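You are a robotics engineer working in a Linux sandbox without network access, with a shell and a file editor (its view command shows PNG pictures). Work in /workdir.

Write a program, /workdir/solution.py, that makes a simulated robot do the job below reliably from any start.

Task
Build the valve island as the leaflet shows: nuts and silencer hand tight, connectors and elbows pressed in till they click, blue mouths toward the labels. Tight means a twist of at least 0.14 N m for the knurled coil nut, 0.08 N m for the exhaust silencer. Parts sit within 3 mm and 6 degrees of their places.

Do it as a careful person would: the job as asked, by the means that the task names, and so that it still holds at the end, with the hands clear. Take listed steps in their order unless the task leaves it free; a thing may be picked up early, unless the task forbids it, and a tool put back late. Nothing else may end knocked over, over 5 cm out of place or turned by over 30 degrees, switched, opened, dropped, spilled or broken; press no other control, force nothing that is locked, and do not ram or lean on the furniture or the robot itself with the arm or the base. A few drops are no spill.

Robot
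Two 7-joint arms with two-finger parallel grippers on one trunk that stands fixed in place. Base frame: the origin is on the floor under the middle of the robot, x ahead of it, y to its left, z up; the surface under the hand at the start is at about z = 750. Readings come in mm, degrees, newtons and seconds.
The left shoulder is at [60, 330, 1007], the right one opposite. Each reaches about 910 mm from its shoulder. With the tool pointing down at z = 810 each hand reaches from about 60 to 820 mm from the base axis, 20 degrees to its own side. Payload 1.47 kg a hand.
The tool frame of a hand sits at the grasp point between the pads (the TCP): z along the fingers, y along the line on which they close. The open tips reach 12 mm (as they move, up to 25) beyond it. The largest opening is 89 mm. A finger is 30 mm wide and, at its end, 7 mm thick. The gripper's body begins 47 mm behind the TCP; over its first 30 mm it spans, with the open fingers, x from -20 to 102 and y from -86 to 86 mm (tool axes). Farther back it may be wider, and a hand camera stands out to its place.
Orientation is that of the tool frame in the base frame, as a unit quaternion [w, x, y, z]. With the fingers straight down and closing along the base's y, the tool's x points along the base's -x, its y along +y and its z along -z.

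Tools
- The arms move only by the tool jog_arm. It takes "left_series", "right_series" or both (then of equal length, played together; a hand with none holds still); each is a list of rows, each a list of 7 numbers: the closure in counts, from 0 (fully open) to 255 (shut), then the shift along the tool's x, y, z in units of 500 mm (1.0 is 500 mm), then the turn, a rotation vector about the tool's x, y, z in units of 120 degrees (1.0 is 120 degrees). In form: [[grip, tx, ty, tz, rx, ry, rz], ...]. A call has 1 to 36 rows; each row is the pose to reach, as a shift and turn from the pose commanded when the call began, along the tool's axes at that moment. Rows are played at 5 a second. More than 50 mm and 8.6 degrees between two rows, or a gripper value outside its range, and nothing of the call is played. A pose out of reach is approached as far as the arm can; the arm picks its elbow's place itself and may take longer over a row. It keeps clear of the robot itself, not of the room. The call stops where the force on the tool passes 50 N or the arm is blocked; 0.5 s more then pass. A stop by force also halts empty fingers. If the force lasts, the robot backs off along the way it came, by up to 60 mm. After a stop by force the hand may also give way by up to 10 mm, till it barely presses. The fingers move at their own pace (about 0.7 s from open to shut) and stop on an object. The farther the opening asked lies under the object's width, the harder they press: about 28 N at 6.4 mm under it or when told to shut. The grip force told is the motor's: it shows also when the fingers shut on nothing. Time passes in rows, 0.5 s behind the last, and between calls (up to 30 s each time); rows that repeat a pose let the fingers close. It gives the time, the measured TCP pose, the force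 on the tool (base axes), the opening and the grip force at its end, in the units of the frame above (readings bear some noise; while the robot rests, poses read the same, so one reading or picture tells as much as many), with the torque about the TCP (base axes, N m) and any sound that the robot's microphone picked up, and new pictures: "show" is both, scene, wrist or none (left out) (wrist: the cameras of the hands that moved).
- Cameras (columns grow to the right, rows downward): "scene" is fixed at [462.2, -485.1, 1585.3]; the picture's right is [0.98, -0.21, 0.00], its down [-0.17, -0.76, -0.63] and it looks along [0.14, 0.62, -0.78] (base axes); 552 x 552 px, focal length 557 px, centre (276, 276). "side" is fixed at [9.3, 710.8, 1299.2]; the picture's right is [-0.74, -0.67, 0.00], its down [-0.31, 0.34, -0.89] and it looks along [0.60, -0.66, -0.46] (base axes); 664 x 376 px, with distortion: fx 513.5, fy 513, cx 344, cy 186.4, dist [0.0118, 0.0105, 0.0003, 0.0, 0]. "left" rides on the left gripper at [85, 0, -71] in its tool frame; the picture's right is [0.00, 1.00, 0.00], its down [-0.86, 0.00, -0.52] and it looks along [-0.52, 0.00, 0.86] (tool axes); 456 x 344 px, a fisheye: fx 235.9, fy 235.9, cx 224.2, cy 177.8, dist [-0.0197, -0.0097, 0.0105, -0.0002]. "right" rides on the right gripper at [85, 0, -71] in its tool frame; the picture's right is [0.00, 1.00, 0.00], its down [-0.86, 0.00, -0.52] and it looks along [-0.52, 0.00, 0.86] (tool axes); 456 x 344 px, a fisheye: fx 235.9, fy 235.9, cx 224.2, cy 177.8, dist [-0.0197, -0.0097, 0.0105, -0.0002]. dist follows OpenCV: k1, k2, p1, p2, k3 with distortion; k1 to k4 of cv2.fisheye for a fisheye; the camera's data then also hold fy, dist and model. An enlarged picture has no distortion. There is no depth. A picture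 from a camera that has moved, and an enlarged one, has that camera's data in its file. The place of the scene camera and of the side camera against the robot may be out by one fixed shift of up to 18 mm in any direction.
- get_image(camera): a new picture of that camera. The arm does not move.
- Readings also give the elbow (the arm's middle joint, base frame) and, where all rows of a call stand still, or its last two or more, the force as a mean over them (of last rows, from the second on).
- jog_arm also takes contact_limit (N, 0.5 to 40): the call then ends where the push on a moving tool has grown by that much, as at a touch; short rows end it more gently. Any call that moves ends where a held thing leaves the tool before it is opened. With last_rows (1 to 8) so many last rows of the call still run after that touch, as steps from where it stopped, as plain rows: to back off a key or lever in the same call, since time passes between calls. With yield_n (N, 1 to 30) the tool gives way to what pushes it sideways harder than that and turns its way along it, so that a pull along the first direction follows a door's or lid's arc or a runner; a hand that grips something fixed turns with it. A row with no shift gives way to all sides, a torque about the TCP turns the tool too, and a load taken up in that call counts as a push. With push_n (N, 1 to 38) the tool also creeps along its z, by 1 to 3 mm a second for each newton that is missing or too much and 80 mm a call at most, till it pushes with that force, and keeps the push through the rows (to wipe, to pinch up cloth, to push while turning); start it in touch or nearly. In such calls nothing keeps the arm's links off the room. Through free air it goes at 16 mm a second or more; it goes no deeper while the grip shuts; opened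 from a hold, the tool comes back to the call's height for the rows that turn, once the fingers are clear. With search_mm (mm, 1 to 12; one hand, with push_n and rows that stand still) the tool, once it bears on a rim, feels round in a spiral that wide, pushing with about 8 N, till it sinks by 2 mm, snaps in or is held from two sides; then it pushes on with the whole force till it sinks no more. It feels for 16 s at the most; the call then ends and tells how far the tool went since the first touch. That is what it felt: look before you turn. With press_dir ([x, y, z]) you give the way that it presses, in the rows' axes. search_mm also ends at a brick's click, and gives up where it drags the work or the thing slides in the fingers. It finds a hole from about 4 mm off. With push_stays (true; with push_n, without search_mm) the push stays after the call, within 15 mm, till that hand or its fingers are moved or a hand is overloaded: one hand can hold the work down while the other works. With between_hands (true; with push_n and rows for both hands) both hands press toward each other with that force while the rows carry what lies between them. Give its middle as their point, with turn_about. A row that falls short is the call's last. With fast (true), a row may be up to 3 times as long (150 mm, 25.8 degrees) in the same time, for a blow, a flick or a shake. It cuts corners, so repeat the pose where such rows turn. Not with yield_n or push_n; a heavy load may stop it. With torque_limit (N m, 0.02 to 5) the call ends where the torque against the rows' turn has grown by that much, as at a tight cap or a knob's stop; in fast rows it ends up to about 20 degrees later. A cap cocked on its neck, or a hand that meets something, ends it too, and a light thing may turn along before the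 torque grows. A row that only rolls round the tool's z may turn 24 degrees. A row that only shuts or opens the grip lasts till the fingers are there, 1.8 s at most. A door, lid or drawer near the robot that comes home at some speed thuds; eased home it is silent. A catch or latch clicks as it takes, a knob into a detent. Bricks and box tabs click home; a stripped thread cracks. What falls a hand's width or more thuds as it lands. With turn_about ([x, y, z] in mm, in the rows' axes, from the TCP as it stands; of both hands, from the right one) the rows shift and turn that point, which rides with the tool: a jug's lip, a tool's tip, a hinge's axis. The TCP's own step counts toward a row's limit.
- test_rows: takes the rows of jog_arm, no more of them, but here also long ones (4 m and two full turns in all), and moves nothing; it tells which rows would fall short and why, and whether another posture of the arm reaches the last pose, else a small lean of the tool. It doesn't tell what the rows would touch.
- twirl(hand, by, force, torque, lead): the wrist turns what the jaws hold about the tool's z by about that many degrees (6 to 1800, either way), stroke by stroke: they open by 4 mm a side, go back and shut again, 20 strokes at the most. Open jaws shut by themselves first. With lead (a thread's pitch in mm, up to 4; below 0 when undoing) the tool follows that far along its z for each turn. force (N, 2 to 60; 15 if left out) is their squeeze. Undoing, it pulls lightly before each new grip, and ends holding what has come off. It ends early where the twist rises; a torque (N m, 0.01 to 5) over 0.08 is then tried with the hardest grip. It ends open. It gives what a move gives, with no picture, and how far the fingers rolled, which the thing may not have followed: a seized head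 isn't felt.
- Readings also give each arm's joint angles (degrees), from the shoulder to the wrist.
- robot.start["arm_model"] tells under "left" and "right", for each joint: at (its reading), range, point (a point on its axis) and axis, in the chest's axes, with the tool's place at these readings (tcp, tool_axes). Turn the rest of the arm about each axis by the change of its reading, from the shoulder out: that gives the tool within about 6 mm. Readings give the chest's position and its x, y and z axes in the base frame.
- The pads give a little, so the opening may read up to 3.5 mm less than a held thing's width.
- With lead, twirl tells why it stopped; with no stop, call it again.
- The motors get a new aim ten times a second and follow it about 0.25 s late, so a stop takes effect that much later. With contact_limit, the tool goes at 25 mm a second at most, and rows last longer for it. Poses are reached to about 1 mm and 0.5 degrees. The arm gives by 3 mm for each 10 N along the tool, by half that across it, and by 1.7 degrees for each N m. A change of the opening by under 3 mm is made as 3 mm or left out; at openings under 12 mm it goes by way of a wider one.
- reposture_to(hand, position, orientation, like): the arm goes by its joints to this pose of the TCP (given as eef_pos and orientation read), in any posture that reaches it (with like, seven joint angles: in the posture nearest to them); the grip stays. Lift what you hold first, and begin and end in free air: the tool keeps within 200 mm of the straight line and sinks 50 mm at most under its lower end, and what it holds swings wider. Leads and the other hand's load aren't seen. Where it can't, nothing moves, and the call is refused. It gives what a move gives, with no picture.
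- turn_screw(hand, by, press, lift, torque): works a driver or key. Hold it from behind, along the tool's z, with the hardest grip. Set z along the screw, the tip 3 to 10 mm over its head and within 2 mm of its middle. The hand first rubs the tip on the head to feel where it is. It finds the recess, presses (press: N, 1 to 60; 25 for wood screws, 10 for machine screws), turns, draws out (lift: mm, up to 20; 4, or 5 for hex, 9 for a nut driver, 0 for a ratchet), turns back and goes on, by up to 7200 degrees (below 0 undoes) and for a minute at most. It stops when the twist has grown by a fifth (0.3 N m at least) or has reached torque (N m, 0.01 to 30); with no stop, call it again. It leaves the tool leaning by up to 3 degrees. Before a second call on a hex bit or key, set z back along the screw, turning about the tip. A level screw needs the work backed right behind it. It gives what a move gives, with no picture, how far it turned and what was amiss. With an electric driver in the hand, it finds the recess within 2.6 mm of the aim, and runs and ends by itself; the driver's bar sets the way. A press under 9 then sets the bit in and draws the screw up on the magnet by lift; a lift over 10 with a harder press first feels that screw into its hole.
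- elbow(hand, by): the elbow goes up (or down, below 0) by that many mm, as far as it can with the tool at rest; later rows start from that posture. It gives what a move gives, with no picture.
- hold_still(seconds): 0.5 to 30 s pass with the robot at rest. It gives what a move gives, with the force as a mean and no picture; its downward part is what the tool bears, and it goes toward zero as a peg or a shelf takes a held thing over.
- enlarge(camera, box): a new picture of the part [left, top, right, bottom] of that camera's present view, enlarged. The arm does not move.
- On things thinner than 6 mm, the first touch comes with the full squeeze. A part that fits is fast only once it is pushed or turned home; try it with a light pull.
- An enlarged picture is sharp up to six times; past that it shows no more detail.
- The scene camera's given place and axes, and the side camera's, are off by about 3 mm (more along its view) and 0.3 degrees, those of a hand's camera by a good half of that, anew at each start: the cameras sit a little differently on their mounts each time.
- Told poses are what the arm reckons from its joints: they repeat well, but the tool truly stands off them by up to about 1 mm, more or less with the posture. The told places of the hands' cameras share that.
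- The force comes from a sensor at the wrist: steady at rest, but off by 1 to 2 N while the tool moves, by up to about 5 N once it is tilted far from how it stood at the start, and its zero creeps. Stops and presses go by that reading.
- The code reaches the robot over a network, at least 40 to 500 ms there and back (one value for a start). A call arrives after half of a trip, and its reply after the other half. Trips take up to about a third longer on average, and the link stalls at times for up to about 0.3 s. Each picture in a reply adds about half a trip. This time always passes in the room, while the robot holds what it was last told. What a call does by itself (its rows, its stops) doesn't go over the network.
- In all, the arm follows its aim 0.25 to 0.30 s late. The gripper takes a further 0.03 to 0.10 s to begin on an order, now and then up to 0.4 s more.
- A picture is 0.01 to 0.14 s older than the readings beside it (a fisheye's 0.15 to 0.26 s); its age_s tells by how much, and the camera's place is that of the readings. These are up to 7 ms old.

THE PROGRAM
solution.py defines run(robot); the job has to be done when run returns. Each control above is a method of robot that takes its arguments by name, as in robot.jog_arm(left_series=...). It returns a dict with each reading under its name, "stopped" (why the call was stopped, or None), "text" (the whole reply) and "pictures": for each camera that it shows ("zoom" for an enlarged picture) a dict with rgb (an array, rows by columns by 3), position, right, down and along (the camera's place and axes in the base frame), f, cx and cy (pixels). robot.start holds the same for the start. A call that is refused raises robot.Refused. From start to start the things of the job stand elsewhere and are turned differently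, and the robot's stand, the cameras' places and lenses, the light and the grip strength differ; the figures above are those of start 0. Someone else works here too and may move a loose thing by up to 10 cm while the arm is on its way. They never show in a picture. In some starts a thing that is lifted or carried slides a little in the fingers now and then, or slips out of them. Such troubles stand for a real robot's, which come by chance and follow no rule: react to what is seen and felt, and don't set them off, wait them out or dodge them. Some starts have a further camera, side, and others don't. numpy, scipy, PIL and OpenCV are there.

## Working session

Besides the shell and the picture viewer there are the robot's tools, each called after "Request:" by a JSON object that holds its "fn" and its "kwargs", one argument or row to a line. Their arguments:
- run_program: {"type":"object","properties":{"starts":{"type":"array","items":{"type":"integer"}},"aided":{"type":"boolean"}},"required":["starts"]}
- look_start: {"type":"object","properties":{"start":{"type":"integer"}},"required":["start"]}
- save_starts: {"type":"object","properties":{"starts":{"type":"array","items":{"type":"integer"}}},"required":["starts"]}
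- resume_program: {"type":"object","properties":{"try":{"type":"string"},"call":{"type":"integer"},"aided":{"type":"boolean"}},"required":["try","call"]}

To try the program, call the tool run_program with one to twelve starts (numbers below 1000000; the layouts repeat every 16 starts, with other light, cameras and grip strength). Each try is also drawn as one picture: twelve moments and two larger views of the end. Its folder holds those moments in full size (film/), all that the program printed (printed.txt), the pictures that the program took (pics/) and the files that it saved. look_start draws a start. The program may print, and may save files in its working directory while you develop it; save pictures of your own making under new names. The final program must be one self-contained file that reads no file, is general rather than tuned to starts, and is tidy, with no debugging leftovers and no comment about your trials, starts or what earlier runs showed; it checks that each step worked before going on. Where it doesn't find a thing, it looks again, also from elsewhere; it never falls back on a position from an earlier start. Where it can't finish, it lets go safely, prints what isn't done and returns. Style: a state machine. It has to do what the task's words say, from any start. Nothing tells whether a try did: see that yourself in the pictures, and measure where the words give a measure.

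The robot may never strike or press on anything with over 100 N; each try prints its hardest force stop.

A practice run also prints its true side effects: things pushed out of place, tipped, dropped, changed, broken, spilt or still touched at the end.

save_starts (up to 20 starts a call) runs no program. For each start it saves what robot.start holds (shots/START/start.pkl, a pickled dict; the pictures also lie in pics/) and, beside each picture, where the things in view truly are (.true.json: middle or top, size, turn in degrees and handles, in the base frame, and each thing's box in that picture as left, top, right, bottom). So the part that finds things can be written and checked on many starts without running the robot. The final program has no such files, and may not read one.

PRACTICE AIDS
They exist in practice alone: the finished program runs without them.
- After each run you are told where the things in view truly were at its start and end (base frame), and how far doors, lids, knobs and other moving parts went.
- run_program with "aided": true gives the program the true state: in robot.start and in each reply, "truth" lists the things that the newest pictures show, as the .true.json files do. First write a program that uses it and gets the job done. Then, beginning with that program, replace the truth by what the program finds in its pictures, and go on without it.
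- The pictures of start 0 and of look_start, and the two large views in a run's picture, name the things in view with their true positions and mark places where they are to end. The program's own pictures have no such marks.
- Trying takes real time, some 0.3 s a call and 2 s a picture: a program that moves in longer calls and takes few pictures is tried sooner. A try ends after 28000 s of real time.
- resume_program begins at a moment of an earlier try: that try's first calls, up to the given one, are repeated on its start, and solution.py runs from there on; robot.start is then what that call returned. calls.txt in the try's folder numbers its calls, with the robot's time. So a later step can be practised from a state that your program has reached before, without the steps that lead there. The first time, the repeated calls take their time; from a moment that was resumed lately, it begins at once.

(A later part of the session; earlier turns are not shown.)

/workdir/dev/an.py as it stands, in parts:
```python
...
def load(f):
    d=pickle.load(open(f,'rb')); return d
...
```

```bash
cd /workdir && cat src/e_arm.py src/f_plan.py
```

```text
# ------------------------------------------------------------------------------------------ arms

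WIDEST = 88.9


class Camera:
    """A hand's camera: its lens, its told place on the tool, what that is off by, and how it sees the table."""

    def __init__(self, picture, tool):
        self.focal, self.centre = picture["f"], np.array([picture["cx"], picture["cy"]])
        self.size = np.array(picture["rgb"].shape[1::-1])
        self.mount = inv(tool) @ frame_of(picture["right"], picture["down"], picture["along"], picture["position"])
        self.correction = np.eye(4)
        self.table = np.array([-0.46, -0.14, 4.7], np.float32)

    def box(self, tool, point, half):
        """The part of the fisheye picture that shows this far round the point."""
        local = carry(inv(tool @ self.mount), point)
        aside = norm(local[:2]) + 1e-6
        pixel = self.centre + self.focal * np.arctan2(aside, local[2]) * local[:2] / aside
        reach = np.clip(self.focal * np.arctan(half / norm(local)), 40, 130)
        pixel = np.clip(pixel, reach, self.size - reach)
        return [int(value) for value in (*(pixel - reach), *(pixel + reach))]


class Arm:
    """One arm with its gripper and its camera."""

    def __init__(self, robot, hand):
        self.robot, self.hand = robot, hand
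        self.side = 1 if hand == "left" else -1
        self.kinematics = Kinematics(robot.start, hand)
        self.screw_sense = np.sign(self.kinematics.axes[6] @ self.kinematics.tool[:3, 2])
        self.read(robot.start)
        self.aim, self.opening = self.pose, WIDEST
        self.camera = Camera(robot.start["pictures"][hand], self.pose)

    def read(self, reply):
        self.reply = reply
        self.pose = shift(*reply[self.hand + "_eef_pos"])
        self.pose[:3, :3] = Rotation.from_quat(np.roll(reply[self.hand + "_orientation"], -1)).as_matrix()
        self.joints = np.array(reply[self.hand + "_joint angles"])
        self.width = reply[self.hand + "_gripper_width"]

    def postures(self, poses, near=None):
        """The postures for these poses of the tool, and whether each is one that the arm can work in."""
        poses, model = np.array(poses), self.kinematics
        seeds = np.tile(np.array([0.0, 15, 0, 105, 0, 55, 0]) if near is None else near, (len(poses), 1))
        if near is None:
            wrist = carry(poses, [-240 * Z])[:, 0] - model.points[0]
            seeds[:, 0] = np.degrees(np.arctan2(wrist[:, 1], wrist[:, 0])) * model.axes[0, 2]
            tools, _, axes = model.forward(seeds)
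            seeds[:, 6] = (turn_vector(poses @ inv(tools)) * axes[:, 6]).sum(1)
        joints, reached = model.inverse(poses, seeds)
        within = ((joints > model.low + 5) & (joints < model.high - 5)).all(1)
        easy = (joints[:, 3] > 28) & (joints[:, 3] < 160) & (joints[:, 5] > 12) & (abs(joints[:, [2, 4]]) < (30, 125)).all(1)
        return joints, reached & within & easy

    def play(self, steps, **limits):
        """Plays rows of shifts and turns from the present aim; tells whether they ran to their end."""
        closure = float(np.clip(255 * (1 - self.opening / WIDEST), 0, 255))
        rows = [[closure, *map(float, np.divide(step, [500] * 3 + [120] * 3))] for step in steps]
        self.read(self.robot.jog_arm(**{self.hand + "_series": rows}, **limits))
        self.aim = self.pose if self.reply["stopped"] else self.aim @ nudge(steps[-1])
        return not self.reply["stopped"]

    def move(self, pose, stride=40, **limits):
        """Goes straight to the pose; tells whether nothing stopped it."""
        way = inv(self.aim) @ pose
        way = np.r_[way[:3, 3], turn_vector(way)]
        count = int(np.clip(np.ceil(max(norm(way[:3]) / stride, norm(way[3:]) / 7)), 1, 35))
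        return self.play([way * min(row / count, 1) for row in range(1, count + 2)], **limits)

    def move_exactly(self, pose):
        """Goes to the pose and takes out what the arm lands off it; gives the aim's offset from the pose."""
        if self.move(pose) and norm((pose - self.pose)[:3, 3]) > 0.4:
            self.move(shift(*(pose - self.pose)[:3, 3]) @ self.aim)
        return shift(*(self.aim - self.pose)[:3, 3])

    def lift(self, height, stride=40, **limits):
        return self.move(shift(z=height) @ self.aim, stride, **limits)

    def roll(self, angle, lead=0.0, **limits):
        """Turns about the tool's z, and follows a thread's lead."""
        count = int(np.ceil(abs(angle) / 23.5)) or 1
        return self.play([np.array([0, 0, lead * angle / 360, 0, 0, angle]) * row / count
                          for row in range(1, count + 1)], **limits)

    def grip(self, opening):
        self.opening = opening
        self.play([np.zeros(6)] * 2)

    def swing(self, joints):
        """Goes to the posture by the joints; tells whether nothing stopped it."""
        start = self.joints
        hops = int(abs(joints - start).max() // 130) + 1
        for hop in range(1, hops + 1):
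            like = start + (joints - start) * hop / hops
            pose = self.kinematics.forward(like)[0][0]
            try:
                self.read(self.robot.reposture_to(
                    hand=self.hand, position=pose[:3, 3].tolist(), like=like.tolist(),
                    orientation=np.roll(Rotation.from_matrix(pose[:3, :3]).as_quat(), 1).tolist()))
                self.aim = self.pose if self.reply["stopped"] else pose
            except self.robot.Refused:
                self.follow(like)
            if self.reply["stopped"]:
                return False
        return True

    def follow(self, joints):
        """Leads the tool along the way that it takes when the joints go to the posture."""
        count = int(abs(joints - self.joints).max() // 30) + 1
        for pose in self.kinematics.forward(np.linspace(self.joints, joints, count + 1)[1:])[0]:
            if not self.move(pose):
                break

    def look(self, point, half):
        reply = self.robot.enlarge(camera=self.hand, box=self.camera.box(self.pose, point, half))
        if self.hand + "_eef_pos" in reply:
            self.read(reply)
        return View(reply["pictures"]["zoom"], self.pose, self.width, self.camera)


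# ------------------------------------------------------------------------------------------ planning

FINGER_GAP = 4.0
APPROACH = 60.0
HOVER = 20.0


def box_points(boxes, spacing):
    """Points on the surfaces of the boxes."""
    clouds = []
    for box in boxes:
        axes = [np.linspace(low, high, int((high - low) / spacing) + 2) for low, high in box]
        points = np.array(list(product(*axes)))
        clouds.append(points[((points == points.min(0)) | (points == points.max(0))).any(1)])
    return np.concatenate(clouds)


@lru_cache
def finger_points(opening):
    boxes = finger_boxes(opening)
    return box_points(boxes[:3] + boxes[5:8], 4)


@lru_cache
def hand_points(opening):
    boxes = finger_boxes(opening)
    return box_points(boxes[3:5] + boxes[8:] + HAND_BOXES, 13)


class Room:
    """The free space over the table, from a height map."""

    def __init__(self, heights):
        self.heights, self.maps = heights, {}

    def clear(self, points, aside, above):
        """For each set of points, whether they all keep these distances from everything."""
        if aside not in self.maps:
            self.maps[aside] = cv2.dilate(self.heights, np.ones((2 * round(aside / CELL) + 1,) * 2, np.uint8))
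        return (points[..., 2] > self.maps[aside][cells_of(points)] + above).all(-1)

    def takes_hand(self, tools, width, fingers=True):
        """For each pose of the tool, whether there is room for the hand, shut on this width and opened."""
        opening = width + 2 * FINGER_GAP
        free = self.clear(carry(tools, hand_points(opening)), 6, 5)
        for gap in (width, opening) if fingers else ():
            free[free] = self.clear(carry(tools[free], finger_points(gap)), 2, 0.4)
        return free

    def takes_arm(self, arm, joints):
        tools, points, _ = arm.kinematics.forward(joints)
        wrist, elbow = points[:, [5]], points[:, [3]]
        links = np.concatenate([carry(tools, [-200 * Z, -245 * Z]), wrist + (elbow - wrist) * np.c_[0:1:5j]], 1)
        return self.clear(links, 54, 54) & (links[..., 1] * arm.side > -280).all(1)

    def route(self, arm, joints, cloud):
        """The lowest way to the posture that keeps clear: how far to rise, the posture to swing to, how far to sink."""
        ends = np.array([arm.aim, arm.kinematics.forward(joints)[0][0]])
        lowest = carry(ends, cloud)[..., 2].min(1)
        for level in TABLE + np.array([0, 60, 95, 130, 180, 240, 300]):
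            rises = np.maximum(level - lowest, 0)
            (first,), leaves = arm.postures([shift(z=rises[0]) @ ends[0]], arm.joints)
            (last,), arrives = arm.postures([shift(z=rises[1]) @ ends[1]], joints)
            way = np.linspace(first, last, int(abs(last - first).max() // 2) + 3)
            if ((leaves or not rises[0]) and arrives and self.takes_arm(arm, way).all()
                    and self.clear(carry(arm.kinematics.forward(way)[0], cloud), 12, 12).all()):
                return rises[0], last, rises[1]
        return None


@dataclass(eq=False)
class Grasp:
    tool: np.ndarray      # the tool's pose in the part's frame
    width: float
    then_up: np.ndarray   # the side of the part that is up when it is set down
    penalty: float = 0.0


@dataclass(eq=False)
class Transfer:
    arm: Arm
    part: Part
    width: float
    held: np.ndarray      # the part's pose in the tool's frame
    pick: np.ndarray      # the tool's pose
    joints: np.ndarray
    cost: float
    goal: np.ndarray = None
    place: str = None     # "seat", "hole" or "table"


def tool_at(tips, approach, camera_side, width):
    return frame_of(camera_side, np.cross(approach, camera_side), approach, tips - approach * finger_tip(width))


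def cos_sin(angle):
    return np.cos(np.radians(angle)), np.sin(np.radians(angle))


def fitting_grasps(kind):
    y, z, side = kind.hold
    width = kind.pinches[0][1]
    return [Grasp(tool_at(np.array([0, y, z]), -Z, side * Y, width), width, Z)]


def tipping_grasps(kind, up):
    """Slanted grasps whose finger tips just clear the table both before and after a quarter turn of the part."""
    grasps = []
    sides = [Z] if not up[2] else [side for side in kind.rests if not side[2]]
    for then_up, (lean, camera, penalty) in product(sides, ((30, 1, 0), (60, -1, 60))):
        across, (cos, sin) = np.cross(up, then_up), cos_sin(lean)
        middle, width = kind.pinches[abs(across).argmax()]
        tips = (up * ((kind.points @ up).min() + 16 * sin) + across * (across @ middle)
                + then_up * ((kind.points @ then_up).min() + kind.sink * then_up[2] + 16 * cos))
        grasps.append(Grasp(tool_at(tips, -cos * up - sin * then_up, camera * (cos * then_up - sin * up), width),
                            width, then_up, penalty))
    return grasps


def shifting_grasps(kind, up):
    """Grasps from above, across either level axis, that leave the part as it lies."""
    grasps = []
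    floor, top = (kind.points @ up).min(), (kind.points @ up).max()
    for across, (middle, width) in zip((X, Y, Z), kind.pinches):
        along = np.cross(up, across)
        for lean, aside, higher, camera in product((0, -14, 14, -26, 26), (0, -5, 5, -10, 10), (0, 3, 6), (1, -1)):
            cos, sin = cos_sin(lean)
            approach = -cos * up - sin * along
            depth = up @ middle - max(floor + 1.8 + 13 * abs(sin), top - 22) - higher
            if along.any() and depth > 2 - 8 * abs(sin):
                tips = middle + approach * depth / cos + along * aside
                grasps.append(Grasp(tool_at(tips, approach, camera * (cos * along - sin * up), width), width, up,
                                    3 * abs(lean) + 10 * abs(aside) + 15 * higher + 2 * width))
    return grasps


def strain(joints):
    """A cost for postures near the ends of the arm's range."""
    return 4 * (np.maximum(55 - joints[:, 3], 0) + np.maximum(joints[:, 3] - 145, 0) + np.maximum(30 - joints[:, 5], 0)
                + np.maximum(abs(joints[:, 6]) - 155, 0))


class Planner:
    """Finds the next transfer that brings a part of a kind nearer to its seat."""

    def __init__(self, world, arms, busy, seat):
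        self.world, self.arms, self.busy, self.seat = world, arms, busy, seat

    def plan(self, parts):
        for way in (self.advance, self.shift_aside):
            for part in sorted(parts, key=lambda part: (-part.up[2], norm(part.middle - self.busy.pose[:3, 3]))):
                transfer = way(part, Room(self.world.heights(part)))
                if transfer:
                    return transfer
        return None

    def advance(self, part, room):
        """Fits an upright part, or turns one that isn't by a quarter."""
        if part.up[2] > 0:
            return self.to_seat(self.picks(part, fitting_grasps(part.kind), room), room)
        return self.to_rest(self.picks(part, tipping_grasps(part.kind, part.up), room), room, self.advance)

    def shift_aside(self, part, room, onward=True):
        """Lays a part where there is room to go on with it."""
        grasps = shifting_grasps(part.kind, part.up)
        return self.to_rest(self.picks(part, grasps, room), room, self.advance if onward else None)

    def workable(self, arm, tools, room):
        joints, good = arm.postures(tools)
        return joints, good & room.takes_arm(arm, joints)

    def picks(self, part, grasps, room):
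        """The best few ways to take the part with these grasps."""
        spins = [np.eye(4)]
        if part.up[2]:
            spins = [turn(angle * Z) for angle in np.arange(0, 360, part.kind.period or 20)]
        options = []
        for width in {grasp.width for grasp in grasps}:
            same = [(part.pose @ spin @ grasp.tool, grasp) for spin in spins for grasp in grasps if grasp.width == width]
            options += compress(same, room.takes_hand(np.array([tool for tool, _ in same]), width))
        options = sorted(options, key=lambda option: option[1].penalty)[:150]
        picks = []
        for arm in self.arms if options else ():
            joints, good = self.workable(arm, [tool for tool, _ in options], room)
            costs = 0.5 * abs(joints - arm.joints).max(1) + strain(joints) + 60 * (arm is not self.busy)
            picks += sorted(((Transfer(arm, part, grasp.width, inv(grasp.tool), tool, posture, cost + grasp.penalty), grasp)
                             for (tool, grasp), posture, cost in compress(zip(options, joints, costs), good)),
                            key=lambda pick: pick[0].cost)[:3]
        return picks

    def endings(self, transfer, goals, place, room):
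        """The transfer to each of the goals that its arm can reach."""
        tools = np.array(goals) @ inv(transfer.held)
        free = room.takes_hand(tools, transfer.width, fingers=place != "seat")
        if not free.any():
            return []
        joints, good = self.workable(transfer.arm, tools[free], room)
        costs = transfer.cost + 0.5 * abs(joints - transfer.joints).max(1) + strain(joints)
        if place == "seat" and transfer.part.kind.turns:
            costs += abs(joints[:, 6] * transfer.arm.screw_sense + 135) * 3
        return [replace(transfer, goal=goal, place=place, cost=cost)
                for goal, cost in compress(zip(compress(goals, free), costs), good)]

    def to_seat(self, picks, room):
        transfers = []
        for transfer, _ in picks:
            goals = [self.seat @ yaw for yaw in yaws(360 if transfer.part.kind.turns else 0, 20)]
            transfers += self.endings(transfer, goals, "seat", room)
        return min(transfers, key=lambda transfer: transfer.cost, default=None)

    def to_rest(self, picks, room, onward):
        """The best transfer to a hole of the strip or a free spot from which the part can go on."""
        if not picks:
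            return None
        part = picks[0][0].part
        kind, spots = part.kind, self.free_spots(part, room)
        for first in range(0, len(spots), 4):
            transfers = []
            for transfer, grasp in picks:
                if kind.holes and grasp.then_up[2] > 0:
                    holes = [self.world.strip @ shift(x, 0, -kind.sink) for x in kind.holes[:None if first == 0 else 0]]
                    goals = [hole @ yaw for hole in holes for yaw in yaws(360, 15)
                             if room.clear(grid(hole[:3, 3], 8, 2).reshape(-1, 3), 0, -kind.sink - 1)]
                    transfers += self.endings(transfer, goals, "hole", room) if goals else []
                else:
                    rest = shift(z=max(-kind.sink, 0) * (grasp.then_up[2] > part.up[2])) @ kind.resting(grasp.then_up)
                    goals = [shift(*spot) @ yaw @ rest for spot in spots[first:first + 4] for yaw in yaws(360, 30)]
                    transfers += self.endings(transfer, goals, "table", room)
            for transfer in sorted(transfers, key=lambda transfer: transfer.cost)[:10]:
                if not onward or onward(Part(kind, self.settled(transfer)), room):
                    return transfer
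        return None

    @staticmethod
    def settled(transfer):
        """Where the part comes to rest when it is let go at the transfer's goal."""
        kind = transfer.part.kind
        floor = {"hole": STRIP_TOP - kind.depth, "table": TABLE}[transfer.place]
        return shift(z=floor - carry(transfer.goal, kind.points)[:, 2].min()) @ transfer.goal

    def free_spots(self, part, room):
        """Bare places of the table, well apart, the handiest first."""
        bare = np.uint8((room.heights <= TABLE) & self.world.table)
        space = cv2.distanceTransform(bare, cv2.DIST_L2, 5)[::10, ::10] * CELL
        spots, space = CELLS[::10, ::10][space > part.kind.radius + 22], space[space > part.kind.radius + 22]
        costs = (0.5 * norm(spots - part.middle) + 0.5 * norm(spots - self.seat[:3, 3]) + abs(spots[:, 0] - 490)
                 + 3 * np.maximum(80 - space, 0))
        chosen = []
        for spot in spots[costs.argsort()]:
            if len(chosen) < 16 and all(norm(spot - other) > 50 for other in chosen):
                chosen.append(spot)
        return chosen
```

```bash
cd /workdir && cat dev/vis0.py dev/t1.py dev/t2.py dev/t4.py dev/d1.py; cat truthlib.py mont.py; ls tmp | head -80; cat dev/base1.py
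```

```text
import sys,pickle,glob,time
sys.path.insert(0,'/workdir')
from mont import mont
import os
for f in sorted(glob.glob('/workdir/src/*.py')): exec(compile(open(f).read(),f,'exec'))
np.set_printoptions(precision=2,suppress=True,linewidth=170)
exec(open('/workdir/dev/vis0.py').read())
class Cam:
    def __init__(s): s.table=np.array([-.46,-.14,4.7],'f4'); s.correction=np.eye(4)
def views(s):
    D=pickle.load(open(f'/workdir/runs/025_start{s}/data.pkl','rb')); cams={'left':Cam(),'right':Cam()}
    V=[View(d['pic'],d['tool'],88.9,cams[d['hand']]) for d in D]
    for v,d in zip(V,D): v.name=d['hand']+d['name']; v.truth=d['truth']; v.raw=d['pic']['rgb']
    return V
PAL=np.array([[0,110,0],[0,0,0],[255,255,255],[0,0,255],[255,0,0],[0,255,255],[30,90,160]],'f4')
def show(v): return (v.colours@PAL).astype('u1')
def draw(v,solids,others=[],im=None,col=(255,0,255)):
    im=v.raw[...,::-1].copy() if im is None else im
    p=outline(v,solids,others,3)[0]
    for q in v.project(p): cv2.circle(im,tuple((q*16).round().astype(int)),8,col,-1,cv2.LINE_AA,4)
    return im
if __name__=='__main__':
    ims=[]
    for s in [2,7,10,12,13,8]:
        V=views(s); ims+=[V[4].raw[...,::-1],show(V[4]),V[14].raw[...,::-1],show(V[14])]
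    mont(ims,'/workdir/tmp/m.png',6,310)
exec(open('/workdir/dev/t1.py').read().split("if __name__")[0])
from truthlib import things
def plan_picture(w):
    H=w.heights(); im=cv2.applyColorMap(np.uint8(np.clip(np.sqrt(H-TABLE)*24,0,255)),cv2.COLORMAP_TURBO); im[~w.table]//=2
    return np.ascontiguousarray(im[::-1,::-1])
def compare(w,truth):
    out=[];used=set()
    for t in truth:
        k=[k for k in KINDS if k.name==t['name'].split()[-1]][0]; c=[p for p in w.loose if p.kind is k]
        if not c: out.append(f'MISS {k.name}'); continue
        p=min(c,key=lambda p:norm(p.middle-t['centre'])); d=norm(p.middle-t['centre']); used.add(p)
        if d>7 or abs(p.pose[2,:3]@k.rests[0])<.5: out.append(f'{k.name} {t["centre"]} off {d:.0f} up {p.pose[2,:3].round()}')
    return out+[f'extra {p.kind.name} {p.middle.round()} up {p.pose[2,:3].round()}' for p in w.loose if p not in used and (p.kind is not SILENCER or abs(p.pose[2,2])>.5)][:3]
if __name__=='__main__':
    ims=[]
    for s in map(int,sys.argv[1:]):
        V=views(s); S=[v for v in V if 's' in v.name[-3:]]; w=World(); t0=time.time()
        ok=w.map_out(S); t1=time.time()
        if not ok: print(s,'map failed',w.manifold,w.strip); continue
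        for v in S: w.update(v)
        yw=lambda T:np.degrees(np.arctan2(T[1,0],T[0,0])).round(1)
        print(s,'%.1f %.1f'%(t1-t0,time.time()-t1),w.manifold[:2,3],yw(w.manifold),w.strip[:2,3],yw(w.strip),len(w.loose),compare(w,things(s)))
        ims.append(plan_picture(w)); pickle.dump((w.manifold,w.strip,[(p.kind.name,p.pose) for p in w.loose]),open(f'/workdir/tmp/w{s}.pkl','wb'))
    mont(ims,'/workdir/tmp/m.png',4,470)
exec(open('/workdir/dev/t1.py').read().split("if __name__")[0])
class R:
    def __init__(s,st): s.start=st
def load_world(s):
    f=f'/workdir/tmp/W{s}.pkl'
    w=World()
    if os.path.exists(f): d=pickle.load(open(f,'rb'))
    else:
        S=[v for v in views(s) if 's' in v.name[-3:]]; w.map_out(S)
        if w.strip[1,0]>0: w.strip=w.strip@shift(168)@turn(180*Z); w.ground=raise_over(w.ground,placed(STRIP,w.strip))
        d=dict(w.__dict__,leaflet=[(x.colour,x.points,x.planes) for x in w.leaflet]); pickle.dump(d,open(f,'wb'))
    w.__dict__.update(d); w.leaflet=[Solid(*x) for x in d['leaflet']]; w.fitted=[]
    w.loose=[Part([k for k in KINDS if k.name==n][0],T) for n,T in pickle.load(open(f'/workdir/tmp/w{s}.pkl','rb'))[2]]
    return w
def simulate(s,w,verbose=False):
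    r=R(pickle.load(open(f'/workdir/shots/{s}/start.pkl','rb'))); arms=[Arm(r,h) for h in('left','right')]; busy=arms[0]; log=[]; t0=time.time()
    for kind in KINDS:
        for seat in kind.seats:
            for n in range(6):
                parts=[p for p in w.loose if p.kind is kind]
                t=Planner(w,arms,busy,w.manifold@shift(*seat)).plan(parts)
                if not t: log.append(f'FAIL({kind.name} {[(p.middle.round().tolist(),p.up.tolist()) for p in parts]})'); break
                a=busy=t.arm; room=Room(w.heights(t.part)); w.loose.remove(t.part)
                put=shift(z=HOVER+kind.entry if t.place=='seat' else 40)@t.goal@inv(t.held); a.aim=shift(z=APPROACH)@t.pick; a.joints=a.postures([a.aim],t.joints)[0][0]
                j,ok=a.postures([put]); cloud=np.r_[hand_points(t.width),finger_points(t.width),carry(t.held,kind.points)]
                rt=room.route(a,j[0],cloud) if ok[0] else None
                log.append(kind.name[:3]+a.hand[0].upper()+t.place[0]+('' if (Part(kind,t.goal).up!=t.part.up).any() or t.place=='seat' else '*')+('' if rt else '!noroute'))
                if verbose: print(log[-1],t.part.middle.round(),t.goal[:3,3].round(),t.joints.round(),j[0].round(),round(t.cost),rt and (round(rt[0]),round(rt[2])))
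                a.pose=a.aim=put; a.joints=j[0]
                if t.place=='seat': w.fitted.append(Part(kind,t.goal)); break
                w.loose.append(Part(kind,Planner.settled(t)))
    print(s,'%.0fs'%(time.time()-t0),len(log),' '.join(log))
if __name__=='__main__':
    for s in map(int,sys.argv[1:]): simulate(s,load_world(s),len(sys.argv)==2)
import pickle
def run(robot):
    st=robot.start; K={h:Kinematics(st,h) for h in('left','right')}; last=dict(st); out=[]
    def pose(h):
        w,x,y,z=last[h+'_orientation']; T=shift(*last[h+'_eef_pos']); T[:3,:3]=Rotation.from_quat([x,y,z,w]).as_matrix(); return T
    def go(h,T):
        seeds=np.array([[a,0,0,100,0,70,c] for a in(0,40) for c in(-120,0,120)],float)
        q,ok=K[h].inverse(np.repeat(T[None],len(seeds),0),seeds); ok&=((q>K[h].low+3)&(q<K[h].high-3)).all(1)
        if not ok.any(): print('no ik',h,T[:3,3],q.round()); return False
        q0=np.array(last[h+'_joint angles']); q=q[ok]; like=q[np.argmin(abs(q-q0).sum(1))]
        n=int(abs(like-q0).max()//140)+1
        for i in range(1,n+1):
            q=q0+(like-q0)*i/n; M=K[h].forward(q)[0][0]; x,y,z,w=Rotation.from_matrix(M[:3,:3]).as_quat()
            last.update(robot.reposture_to(hand=h,position=M[:3,3].tolist(),orientation=[w,x,y,z],like=q.tolist()))
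        return True
    def zoom(h,box,name):
        r=robot.enlarge(camera=h,box=box); last.update(r); out.append(dict(name=name,hand=h,tool=pose(h),box=box,pic=r['pictures']['zoom'],truth=r.get('truth'),joints=last[h+'_joint angles']))
    park=lambda s: shift(300,450*s,1020)@turn(-40*s*Z*0)@DOWN
    go('right',park(-1))
    for h,s in(('left',1),('right',-1)):
        for i,(x,z,lean) in enumerate(((330,1050,0),(560,1050,0),(650,1080,20))):
            if go(h,shift(x,240*s,z)@turn(-lean*Y)@DOWN):
                zoom(h,[48,0,244,196],f's{i}a'); zoom(h,[204,0,400,196],f's{i}b')
        for yaw in(60,180,300):
            R=turn(yaw*Z)@DOWN; T=shift(555,50,782)@R@shift(-35,0,-190)
            if go(h,T): zoom(h,[124,0,324,200],f'm{yaw}')
        go(h,park(s))
    pickle.dump(out,open('data.pkl','wb')); print(last['time'])
import json
def things(s):
    names={}
    for c in ['scene','left','right','side']:
        try: t=json.load(open(f'/workdir/shots/{s}/pics/000_{c}.true.json'))
        except: continue
        for x in t['things']: names[tuple(x['centre'])]=x
    return list(names.values())
import sys,cv2,numpy as np
def mont(files,out,cols=2,size=None):
    ims=[cv2.imread(f) if isinstance(f,str) else f for f in files]
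    if size: ims=[cv2.resize(i,None,fx=size/i.shape[1],fy=size/i.shape[1],interpolation=cv2.INTER_AREA if size<i.shape[1] else cv2.INTER_CUBIC) for i in ims]
    h=max(i.shape[0] for i in ims); w=max(i.shape[1] for i in ims)
    rows=(len(ims)+cols-1)//cols
    M=np.zeros((rows*h,cols*w,3),np.uint8)
    for k,i in enumerate(ims):
        r,c=divmod(k,cols); M[r*h:r*h+i.shape[0],c*w:c*w+i.shape[1]]=i
    cv2.imwrite(out,M)
if __name__=='__main__':
    mont(sys.argv[4:],sys.argv[1],int(sys.argv[2]),int(sys.argv[3]) or None)
W0.pkl
a.png
b.png
c.png
coil.png
conn.png
elbow.png
m.png
m0.png
m1.png
m2.png
m3.png
nut.png
sil.png
w0.pkl
w10.pkl
w11.pkl
w12.pkl
w13.pkl
w14.pkl
w2.pkl
w4.pkl
w5.pkl
w7.pkl
w8.pkl
w9.pkl
import pickle
np.set_printoptions(precision=2,suppress=True,linewidth=170)
def Rz(a): return turn(a*Z)
def Ry(a): return turn(a*Y)
def Rx(a): return turn(a*X)
def quat(T):
    q=Rotation.from_matrix(T[:3,:3]).as_quat(); return [float(q[3]),float(q[0]),float(q[1]),float(q[2])]
def proj(c,P):
    d=np.asarray(P,float)-c['position']; x,y,z=d@c['right'],d@c['down'],d@c['along']
    if c.get('model')=='fisheye':
        r=np.hypot(x,y)+1e-9; t=np.arctan2(r,z); k=c['dist']; td=t*(1+k[0]*t**2+k[1]*t**4+k[2]*t**6+k[3]*t**8)
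        return np.stack([c['cx']+c['f']*td*x/r,c['cy']+c['f']*td*y/r],-1)
    return np.stack([c['cx']+c['f']*x/z,c['cy']+c.get('fy',c['f'])*y/z],-1)
def counts(w): return float(np.clip(255*(1-w/88.9),0,255))
class A:
    def __init__(s,robot,h,g=0):
        s.r=robot; s.h=h; s.last=dict(robot.start); s.g=g; s.cmd=s.meas()
        st=pickle.load(open('/workdir/shots/6/start.pkl','rb')); s.st=st
        s.k=Kinematics(robot.start if 'arm_model' in robot.start else st,h)
    def meas(s):
        q=s.last[s.h+'_orientation']; T=shift(*s.last[s.h+'_eef_pos']); T[:3,:3]=Rotation.from_quat([*q[1:],q[0]]).as_matrix(); return T
    def call(s,name,label='',**k):
        r=getattr(s.r,name)(**k); s.last.update(r); h=s.h
        t=[l for l in r['text'].split('\n') if not l.startswith(('left','right','chest','time','truth','stopped'))]
        if name not in('enlarge','get_image'):
            e=s.meas()@inv(s.cmd)
            print(f"{label or name:10s} t{r['time']:.1f} p{s.meas()[:3,3]} e{s.meas()[:3,3]-s.cmd[:3,3]}{turn_vector(e)} F{r[h+'_force']} M{r[h+'_wrist_torque']} w{r[h+'_gripper_width']}/{r[h+'_gripper_force']} J{np.round(r[h+'_joint angles']).astype(int).tolist()}",(r['stopped'] or '')[:60],t or '')
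        return r
    def ik(s,T):
        seeds=np.array([[a,0,0,100,b,70,c] for a in(0,40) for b in(-40,40) for c in(-120,0,120)],float)
        q,ok=s.k.inverse(np.repeat(T[None],len(seeds),0),seeds)
        ok&=((q>s.k.low+3)&(q<s.k.high-3)).all(1)
        q=q[ok]; cur=np.array(s.last[s.h+'_joint angles'])
        return q[np.argmin(abs(q-cur).sum(1))]
    def go(s,T,like=None):
        like=s.ik(T) if like is None else np.array(like,float); s.cmd=T
        q0=np.array(s.last[s.h+'_joint angles']); n=int(abs(like-q0).max()//150)+1
        for i in range(1,n):
            q=q0+(like-q0)*i/n; M=s.k.forward(q)[0][0]
            s.r.reposture_to(hand=s.h,position=M[:3,3].tolist(),orientation=quat(M),like=q.tolist())
        return s.call('reposture_to','go',hand=s.h,position=T[:3,3].tolist(),orientation=quat(T),like=[float(x) for x in like])
    def line(s,T,w=None,step=40,hold=1,label='line',**k):
        if w is not None: s.g=counts(w)
        D=inv(s.cmd)@T; d=D[:3,3]; rv=turn_vector(D); n=max(1,int(np.ceil(max(norm(d)/step,norm(rv)/8))))
        rows=[[s.g,*(d*i/n/500),*(rv*i/n/120)] for i in range(1,n+1)]; rows+=[rows[-1]]*hold
        s.cmd=T; r=s.call('jog_arm',label,**{s.h+'_series':np.array(rows[:36],float).tolist()},**k)
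        if r['stopped'] or 'push_n' in k: s.cmd=s.meas()
        return r
    def up(s,d,**k): return s.line(shift(z=d)@s.cmd,**k)
    def grip(s,w,hold=1): return s.line(s.cmd,w,hold=hold,label='grip')
    def keep(s,name,p):
        cv2.imwrite(name+'.png',p['rgb'][...,::-1]); pickle.dump({'pic':p,'state':{k:v for k,v in s.last.items() if k not in('pictures','arm_model')},'hand':s.h},open(name+'.pkl','wb')); return p
    def img(s,name,cam=None):
        cam=cam or s.h; return s.keep(name,s.r.get_image(camera=cam)['pictures'][cam])
    def zoom(s,P,half,name,cam=None):
        cam=cam or s.h; ref=s.st['pictures'][cam]
        if cam==s.h:
            T=s.meas(); R=T[:3,:3]; c=dict(ref,position=T[:3,3]+R@[85,0,-70.2],right=R@[0,1,0],down=R@[-.856,0,-.517],along=R@[-.517,0,.856])
        else: c=ref
        u,v=proj(c,P); half=min(170,c['f']*half/norm(c['position']-P)); H,W=ref['rgb'].shape[:2]; u=np.clip(u,half,W-half); v=np.clip(v,half,H-half)
        return s.keep(name,s.r.enlarge(camera=cam,box=[int(u-half),int(v-half),int(u+half),int(v+half)])['pictures']['zoom'])
    def hand(s,name,half=45): return s.zoom(carry(s.meas(),np.array([0,0,20.])),half,name)
    def truth(s,name,near):
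        t=[x for x in s.last.get('truth',[]) if name in x['name']] if isinstance(s.last.get('truth'),list) else s.last.get('truth')
        return t
def tip(w): return 12+np.sqrt(55**2-(w/2-9)**2)-42.04
MAN=shift(562.4,161.5,782)@Rz(-90.1)
def station(i): return MAN@shift(45*i)
def vg(part,w,tipz,flip=0,y=0):
    """vertical grasp closing across part x; flip 0: camera on the part's -y side"""
    return part@shift(0,y,tipz+tip(w))@Rz(90+180*flip)@DOWN
def lying(p,heading,up):
    """part frame with z toward heading, x up*vertical"""
    z=np.array([np.cos(np.radians(heading)),np.sin(np.radians(heading)),0]); x=up*Z; T=shift(*p); T[:3,:3]=np.c_[x,np.cross(z,x),z]; return T
def tg(w,ymid,up,t,zc,half,camdown,gap=1.5):
    """tilted grasp in the part frame: low corner at z=zc, gap over the table (part half-thickness half)"""
    c,s=np.cos(np.radians(t)),np.sin(np.radians(t)); U=up*X
    z=-(c*U+s*Z); low=c*Z-s*U
    corner=U*(-half+gap-4*(c+s-1))+zc*Z+ymid*Y
    x=low if camdown else -low
    T=shift(*(corner-16*low-tip(w)*z)); T[:3,:3]=np.c_[x,np.cross(z,x),z]; return T
def tr(a,name,near):
    L=[t for t in a.last.get('truth',[]) if name in t['name']]
    if L:
        t=min(L,key=lambda t:norm(np.array(t['centre'])-near)); print('   TRUTH',t['name'],t['centre'],t['yaw'],t['tilt'],t['foot_top_z']); return t
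STRIP=shift(681,7,772)@Rz(-89.7)
def best(a,Ts):
    cur=np.array(a.last[a.h+'_joint angles']); Ts=np.array(Ts)
    seeds=np.array([[j,10,0,110,b,60,c] for j in(20,) for b in(-50,50) for c in(-120,0,120)],float)
    q,ok=a.k.inverse(np.repeat(Ts,len(seeds),0),np.tile(seeds,(len(Ts),1)))
    ok&=((q>a.k.low+10)&(q<a.k.high-10)).all(1)&(q[:,3]<152)&(q[:,3]>35)&(abs(q[:,2])<25)&(q[:,5]>20)
    c=np.where(ok,abs(q-cur).sum(1),1e9); i=np.argmin(c); print('best',i//len(seeds),q[i],c[i]); return i//len(seeds),q[i]
```

View /workdir/start0/pics/000_scene.png

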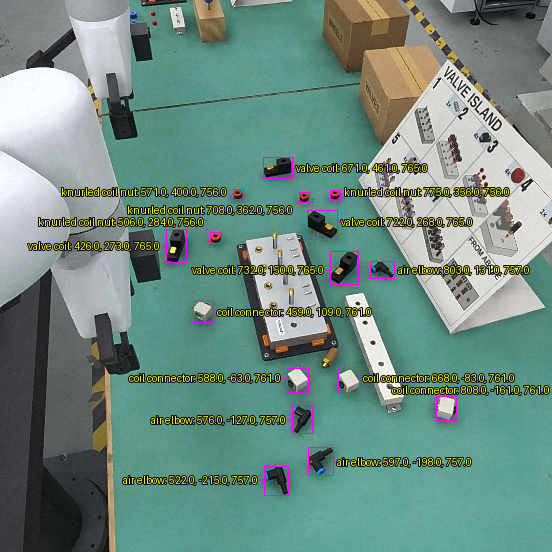

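```bash
cd /workdir && grep -l -i twirl runs/*/printed.txt runs/*/calls.txt; grep -h -i twirl runs/*/printed.txt | cut -c1-420 | head -20; echo ----; cat dev/e8.py dev/e12.py; python3 -c "
import pickle
s=pickle.load(open('shots/0/start.pkl','rb')); print(s['arm_model']['left']['range']); print(s.keys())"
```

```text
runs/010_start6/printed.txt
runs/011_start6/printed.txt
runs/019_start6/printed.txt
runs/010_start6/calls.txt
runs/011_start6/calls.txt
runs/019_start6/calls.txt
runs/020_start6/calls.txt
runs/021_start6/calls.txt
runs/022_start6/calls.txt
runs/023_start6/calls.txt
runs/024_start6/calls.txt
twirl      t80.2 p[561.6 160.7 842.3] e[-1.2 -0.6 -1.6][ -0.54  -0.18 179.88] F[0.0, 0.1, -0.2] M[-0.01, 0.0, 0.0] w31.5/0.0 J[-13, 24, 35, 113, -18, 49, -149]  ['fingers rolled: 720.0', 'strokes: 5']
twirl      t126.9 p[562.  161.1 842.2] e[ 0.4  0.3 -0.1][-0.69  0.   -0.12] F[0.3, -0.2, -0.1] M[0.03, 0.05, -0.01] w31.5/0.0 J[-14, 24, 36, 113, -18, 48, -149]  ['fingers rolled: 720.0', 'strokes: 5']
twirl      t173.8 p[562.1 161.4 841.6] e[ 0.1  0.3 -0.6][ 0.12  0.23 -0.12] F[0.0, -0.2, -0.4] M[0.03, 0.0, 0.0] w31.5/0.1 J[-14, 24, 36, 113, -18, 49, -149]  ['fingers rolled: 720.0', 'strokes: 5']
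twirl      t193.6 p[562.1 161.4 841.8] e[0.  0.  0.2][ -1.    0.7 154.8] F[-0.1, 0.0, -0.6] M[0.0, -0.01, 0.0] w31.8/0.1 J[8, 20, 11, 113, -5, 46, -4] the twist at the wrist rose to the torque asked for ['fingers rolled: 11.0', 'strokes: 2', 'stopped: the twist at the wrist rose to the torque asked for']
twirl      t253.0 p[556.7 -19.4 817.1] e[0.  0.2 0. ][  0.2    0.2  -15.03] F[-0.4, 0.3, -0.1] M[-0.05, -0.06, -0.01] w24.8/0.0 J[63, 38, -38, 98, 29, 54, 76] the twist at the wrist rose to the torque asked for ['fingers rolled: 2.0', 'strokes: 2']
----
def run(robot):
    a=A(robot,'left',g=255)
    q0=np.array(a.last['left_joint angles']); T0=a.meas()
    def attempt(name,q=None,T=None,like=True,back=True):
        if T is None: T=a.k.forward(q)[0][0]
        qs=np.array(a.last['left_joint angles']); t0=a.last['time']
        path=a.k.forward(np.linspace(qs,q,30))[0]; cam=carry(path,np.array([[106,0,-64.]]))[:,0,2]
        try:
            r=a.r.reposture_to(hand='left',position=T[:3,3].tolist(),orientation=quat(T),**({'like':[float(x) for x in q]} if like else {})); a.last.update(r)
            res=f"OK dt {r['time']-t0:.1f} maxdq {abs(q-qs).max():.0f} got-like {np.array(r['left_joint angles'])-q}"
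        except robot.Refused as e: res='REFUSED '+str(e); back=False
        print(name,np.round(q),'z',path[[0,-1],2,3],'min',path[:,2,3].min().round(),'cam',cam[[0,-1]],cam.min().round(),res)
        if back: attempt('  back',q0,T0,back=False)
    G=tg(27,0,1,30,17.3,11,True); S=shift(480,330,750)@Rz(240)
    T=shift(z=100)@S@G; q=best(a,[T])[1]
    for f in(.25,.5,.75,1): attempt(f'frac{f}',q0+(q-q0)*f,back=False)
    attempt('back',q0,T0,back=False)
    attempt('again',q,T)
    for f in(.6,.7,.8,.9): attempt(f'direct{f}',q0+(q-q0)*f)
    attempt('front',best(a,[shift(460,80,800)@DOWN@Rz(180)])[1],back=False)
    attempt('through',best(a,[shift(640,80,800)@DOWN@Rz(180)])[1],back=False)
    print(a.last['text'])
def roll(a,deg,step=23.9,label='roll',**k):
    n=int(np.ceil(abs(deg)/step)); rows=[[a.g,0,0,0,0,0,deg*i/n/120] for i in range(1,n+1)]
    a.cmd=a.cmd@Rz(deg); r=a.r.jog_arm(left_series=np.array(rows,float).tolist(),**k); a.last.update(r)
    if r['stopped']: a.cmd=a.meas()
    t=[t for t in r['truth'] if 'nut' in t['name'] and t['centre'][2]>800]
    print(label,deg,step,k,'tool yaw %.1f'%np.degrees(np.arctan2(a.meas()[1,0],a.meas()[0,0])),'nut',t[0]['yaw'] if t else None,'M',r['left_wrist_torque'][2],'w',r['left_gripper_width'],(r['stopped'] or '')[:30],r.get('heard',''))
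    return r
def run(robot):
    a=A(robot,'left',g=counts(31))
    roll(a,-290); a.up(-3.5); a.grip(0,hold=2); a.img('x')
    for i in range(16): roll(a,2)
    for step in (1,4,12,23.9):
        for tq in (.16,.2,.25,.3):
            if a.last['left_joint angles'][6]<-100: a.grip(30); roll(a,-240); a.grip(0,hold=2)
            r=roll(a,min(60,step*12),step,torque_limit=tq)
            if not r['stopped']: break
    a.grip(30); a.up(-0); roll(a,-100); a.grip(0,hold=2)
    for tq in (.05,.08,.12,.16,.2): roll(a,-6,1,torque_limit=tq)
[[-175.0, 175.0], [-116.0, 118.0], [-175.0, 175.0], [-3.0, 181.0], [-175.0, 175.0], [-95.0, 178.0], [-175.0, 175.0]]
dict_keys(['stopped', 'text', 'time', 'left_eef_pos', 'left_orientation', 'left_force', 'left_wrist_torque', 'left_gripper_width', 'left_gripper_force', 'left_joint angles', 'left_elbow', 'right_eef_pos', 'right_orientation', 'right_force', 'right_wrist_torque', 'right_gripper_width', 'right_gripper_force', 'right_joint angles', 'right_elbow', 'chest position', 'chest axes', 'pictures', 'arm_model'])
```

```bash
cd /workdir && for d in runs/01[1-5]* runs/02[0-4]*; do echo "== $d $(wc -l < $d/printed.txt)"; done; tail -n 14 runs/014*/printed.txt | cut -c1-260
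```

```text
== runs/011_start6 10
== runs/012_start6 24
== runs/013_start6 21
== runs/014_start6 20
== runs/015_start6 41
== runs/020_start6 31
== runs/021_start6 31
== runs/022_start6 14
== runs/023_start6 14
== runs/024_start6 34
  back [ 30. -12.  14. 146. -40.  36. -91.] z [1025.93  910.06] min 910.0 cam [1149.72  912.54] 913.0 OK dt 5.2 maxdq 210 got-like [ 1.5  0.1 -1.3 -0.1 -0.7  0.5  0.8]
best 0 [ 28.56   4.53  -0.11 144.13 -74.5   63.94 144.64] 331.1258727890106
nolike [ 29.   5.  -0. 144. -75.  64. 145.] z [910.19 865.83] min 863.0 cam [912.25 989.63] 891.0 OK dt 4.7 maxdq 235 got-like [-92.76 -71.33  98.41   6.27  89.4  -38.24 -61.44]
  back [ 30. -12.  14. 146. -40.  36. -91.] z [865.97 910.06] min 866.0 cam [989.78 912.54] 913.0 OK dt 4.4 maxdq 174 got-like [-0.1  0.   0.   0.1  0.  -0.3  0.1]
sameJ7 [ 29.   5.  -0. 144. -75.  64. -91.] z [909.67 865.8 ] min 863.0 cam [912.25 846.25] 846.0 OK dt 1.5 maxdq 35 got-like [-9.56 -0.13  9.51  0.07 -0.5   0.46  0.1 ]
  back [ 30. -12.  14. 146. -40.  36. -91.] z [866.29 910.06] min 864.0 cam [846.73 912.54] 847.0 OK dt 1.7 maxdq 35 got-like [-1.7 -0.2  1.6  0.2  0.6 -0.4 -0.6]
onlyJ7 [ 30. -12.  14. 146. -40.  36. 145.] z [909.78 910.1 ] min 910.0 cam [912.4  995.28] 912.0 OK dt 5.5 maxdq 236 got-like [-4.7  -0.2   4.6   0.    1.5  -0.4  -1.14]
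  back [ 30. -12.  14. 146. -40.  36. -91.] z [909.91 910.06] min 910.0 cam [995.39 912.54] 913.0 OK dt 5.5 maxdq 235 got-like [ 2.8  0.2 -2.7 -0.2 -0.8  0.6  0.9]
best 0 [ -3.8  -24.21  -1.28 174.52  -1.07  29.69  -4.04] 1000000000.0
low [ -4. -24.  -1. 175.  -1.  30.  -4.] z [910.3 790. ] min 790.0 cam [912.74 854.  ] 854.0 OK dt 2.5 maxdq 86 got-like [-0.   -0.19  0.18  0.08 -0.33  0.11  0.44]
  back [ 30. -12.  14. 146. -40.  36. -91.] z [790.23 910.06] min 790.0 cam [854.2  912.54] 854.0 OK dt 2.5 maxdq 88 got-like [-1.7 -0.1  1.9  0.   0.2  0.   0.1]
best 0 [ 29.39  49.39   1.88  79.53 -26.71  31.93  50.77] 302.4030404056223
lowleaflet [ 29.  49.   2.  80. -27.  32.  51.] z [910.29 800.  ] min 800.0 cam [912.26 902.8 ] 903.0 OK dt 3.9 maxdq 142 got-like [ 0.71  0.01 -0.98 -0.13  0.91  0.07 -0.47]
  back [ 30. -12.  14. 146. -40.  36. -91.] z [800.61 910.06] min 801.0 cam [903.48 912.54] 903.0 OK dt 3.9 maxdq 142 got-like [ 1.3  0.1 -1.3 -0.1 -0.3  0.   0.2]
```

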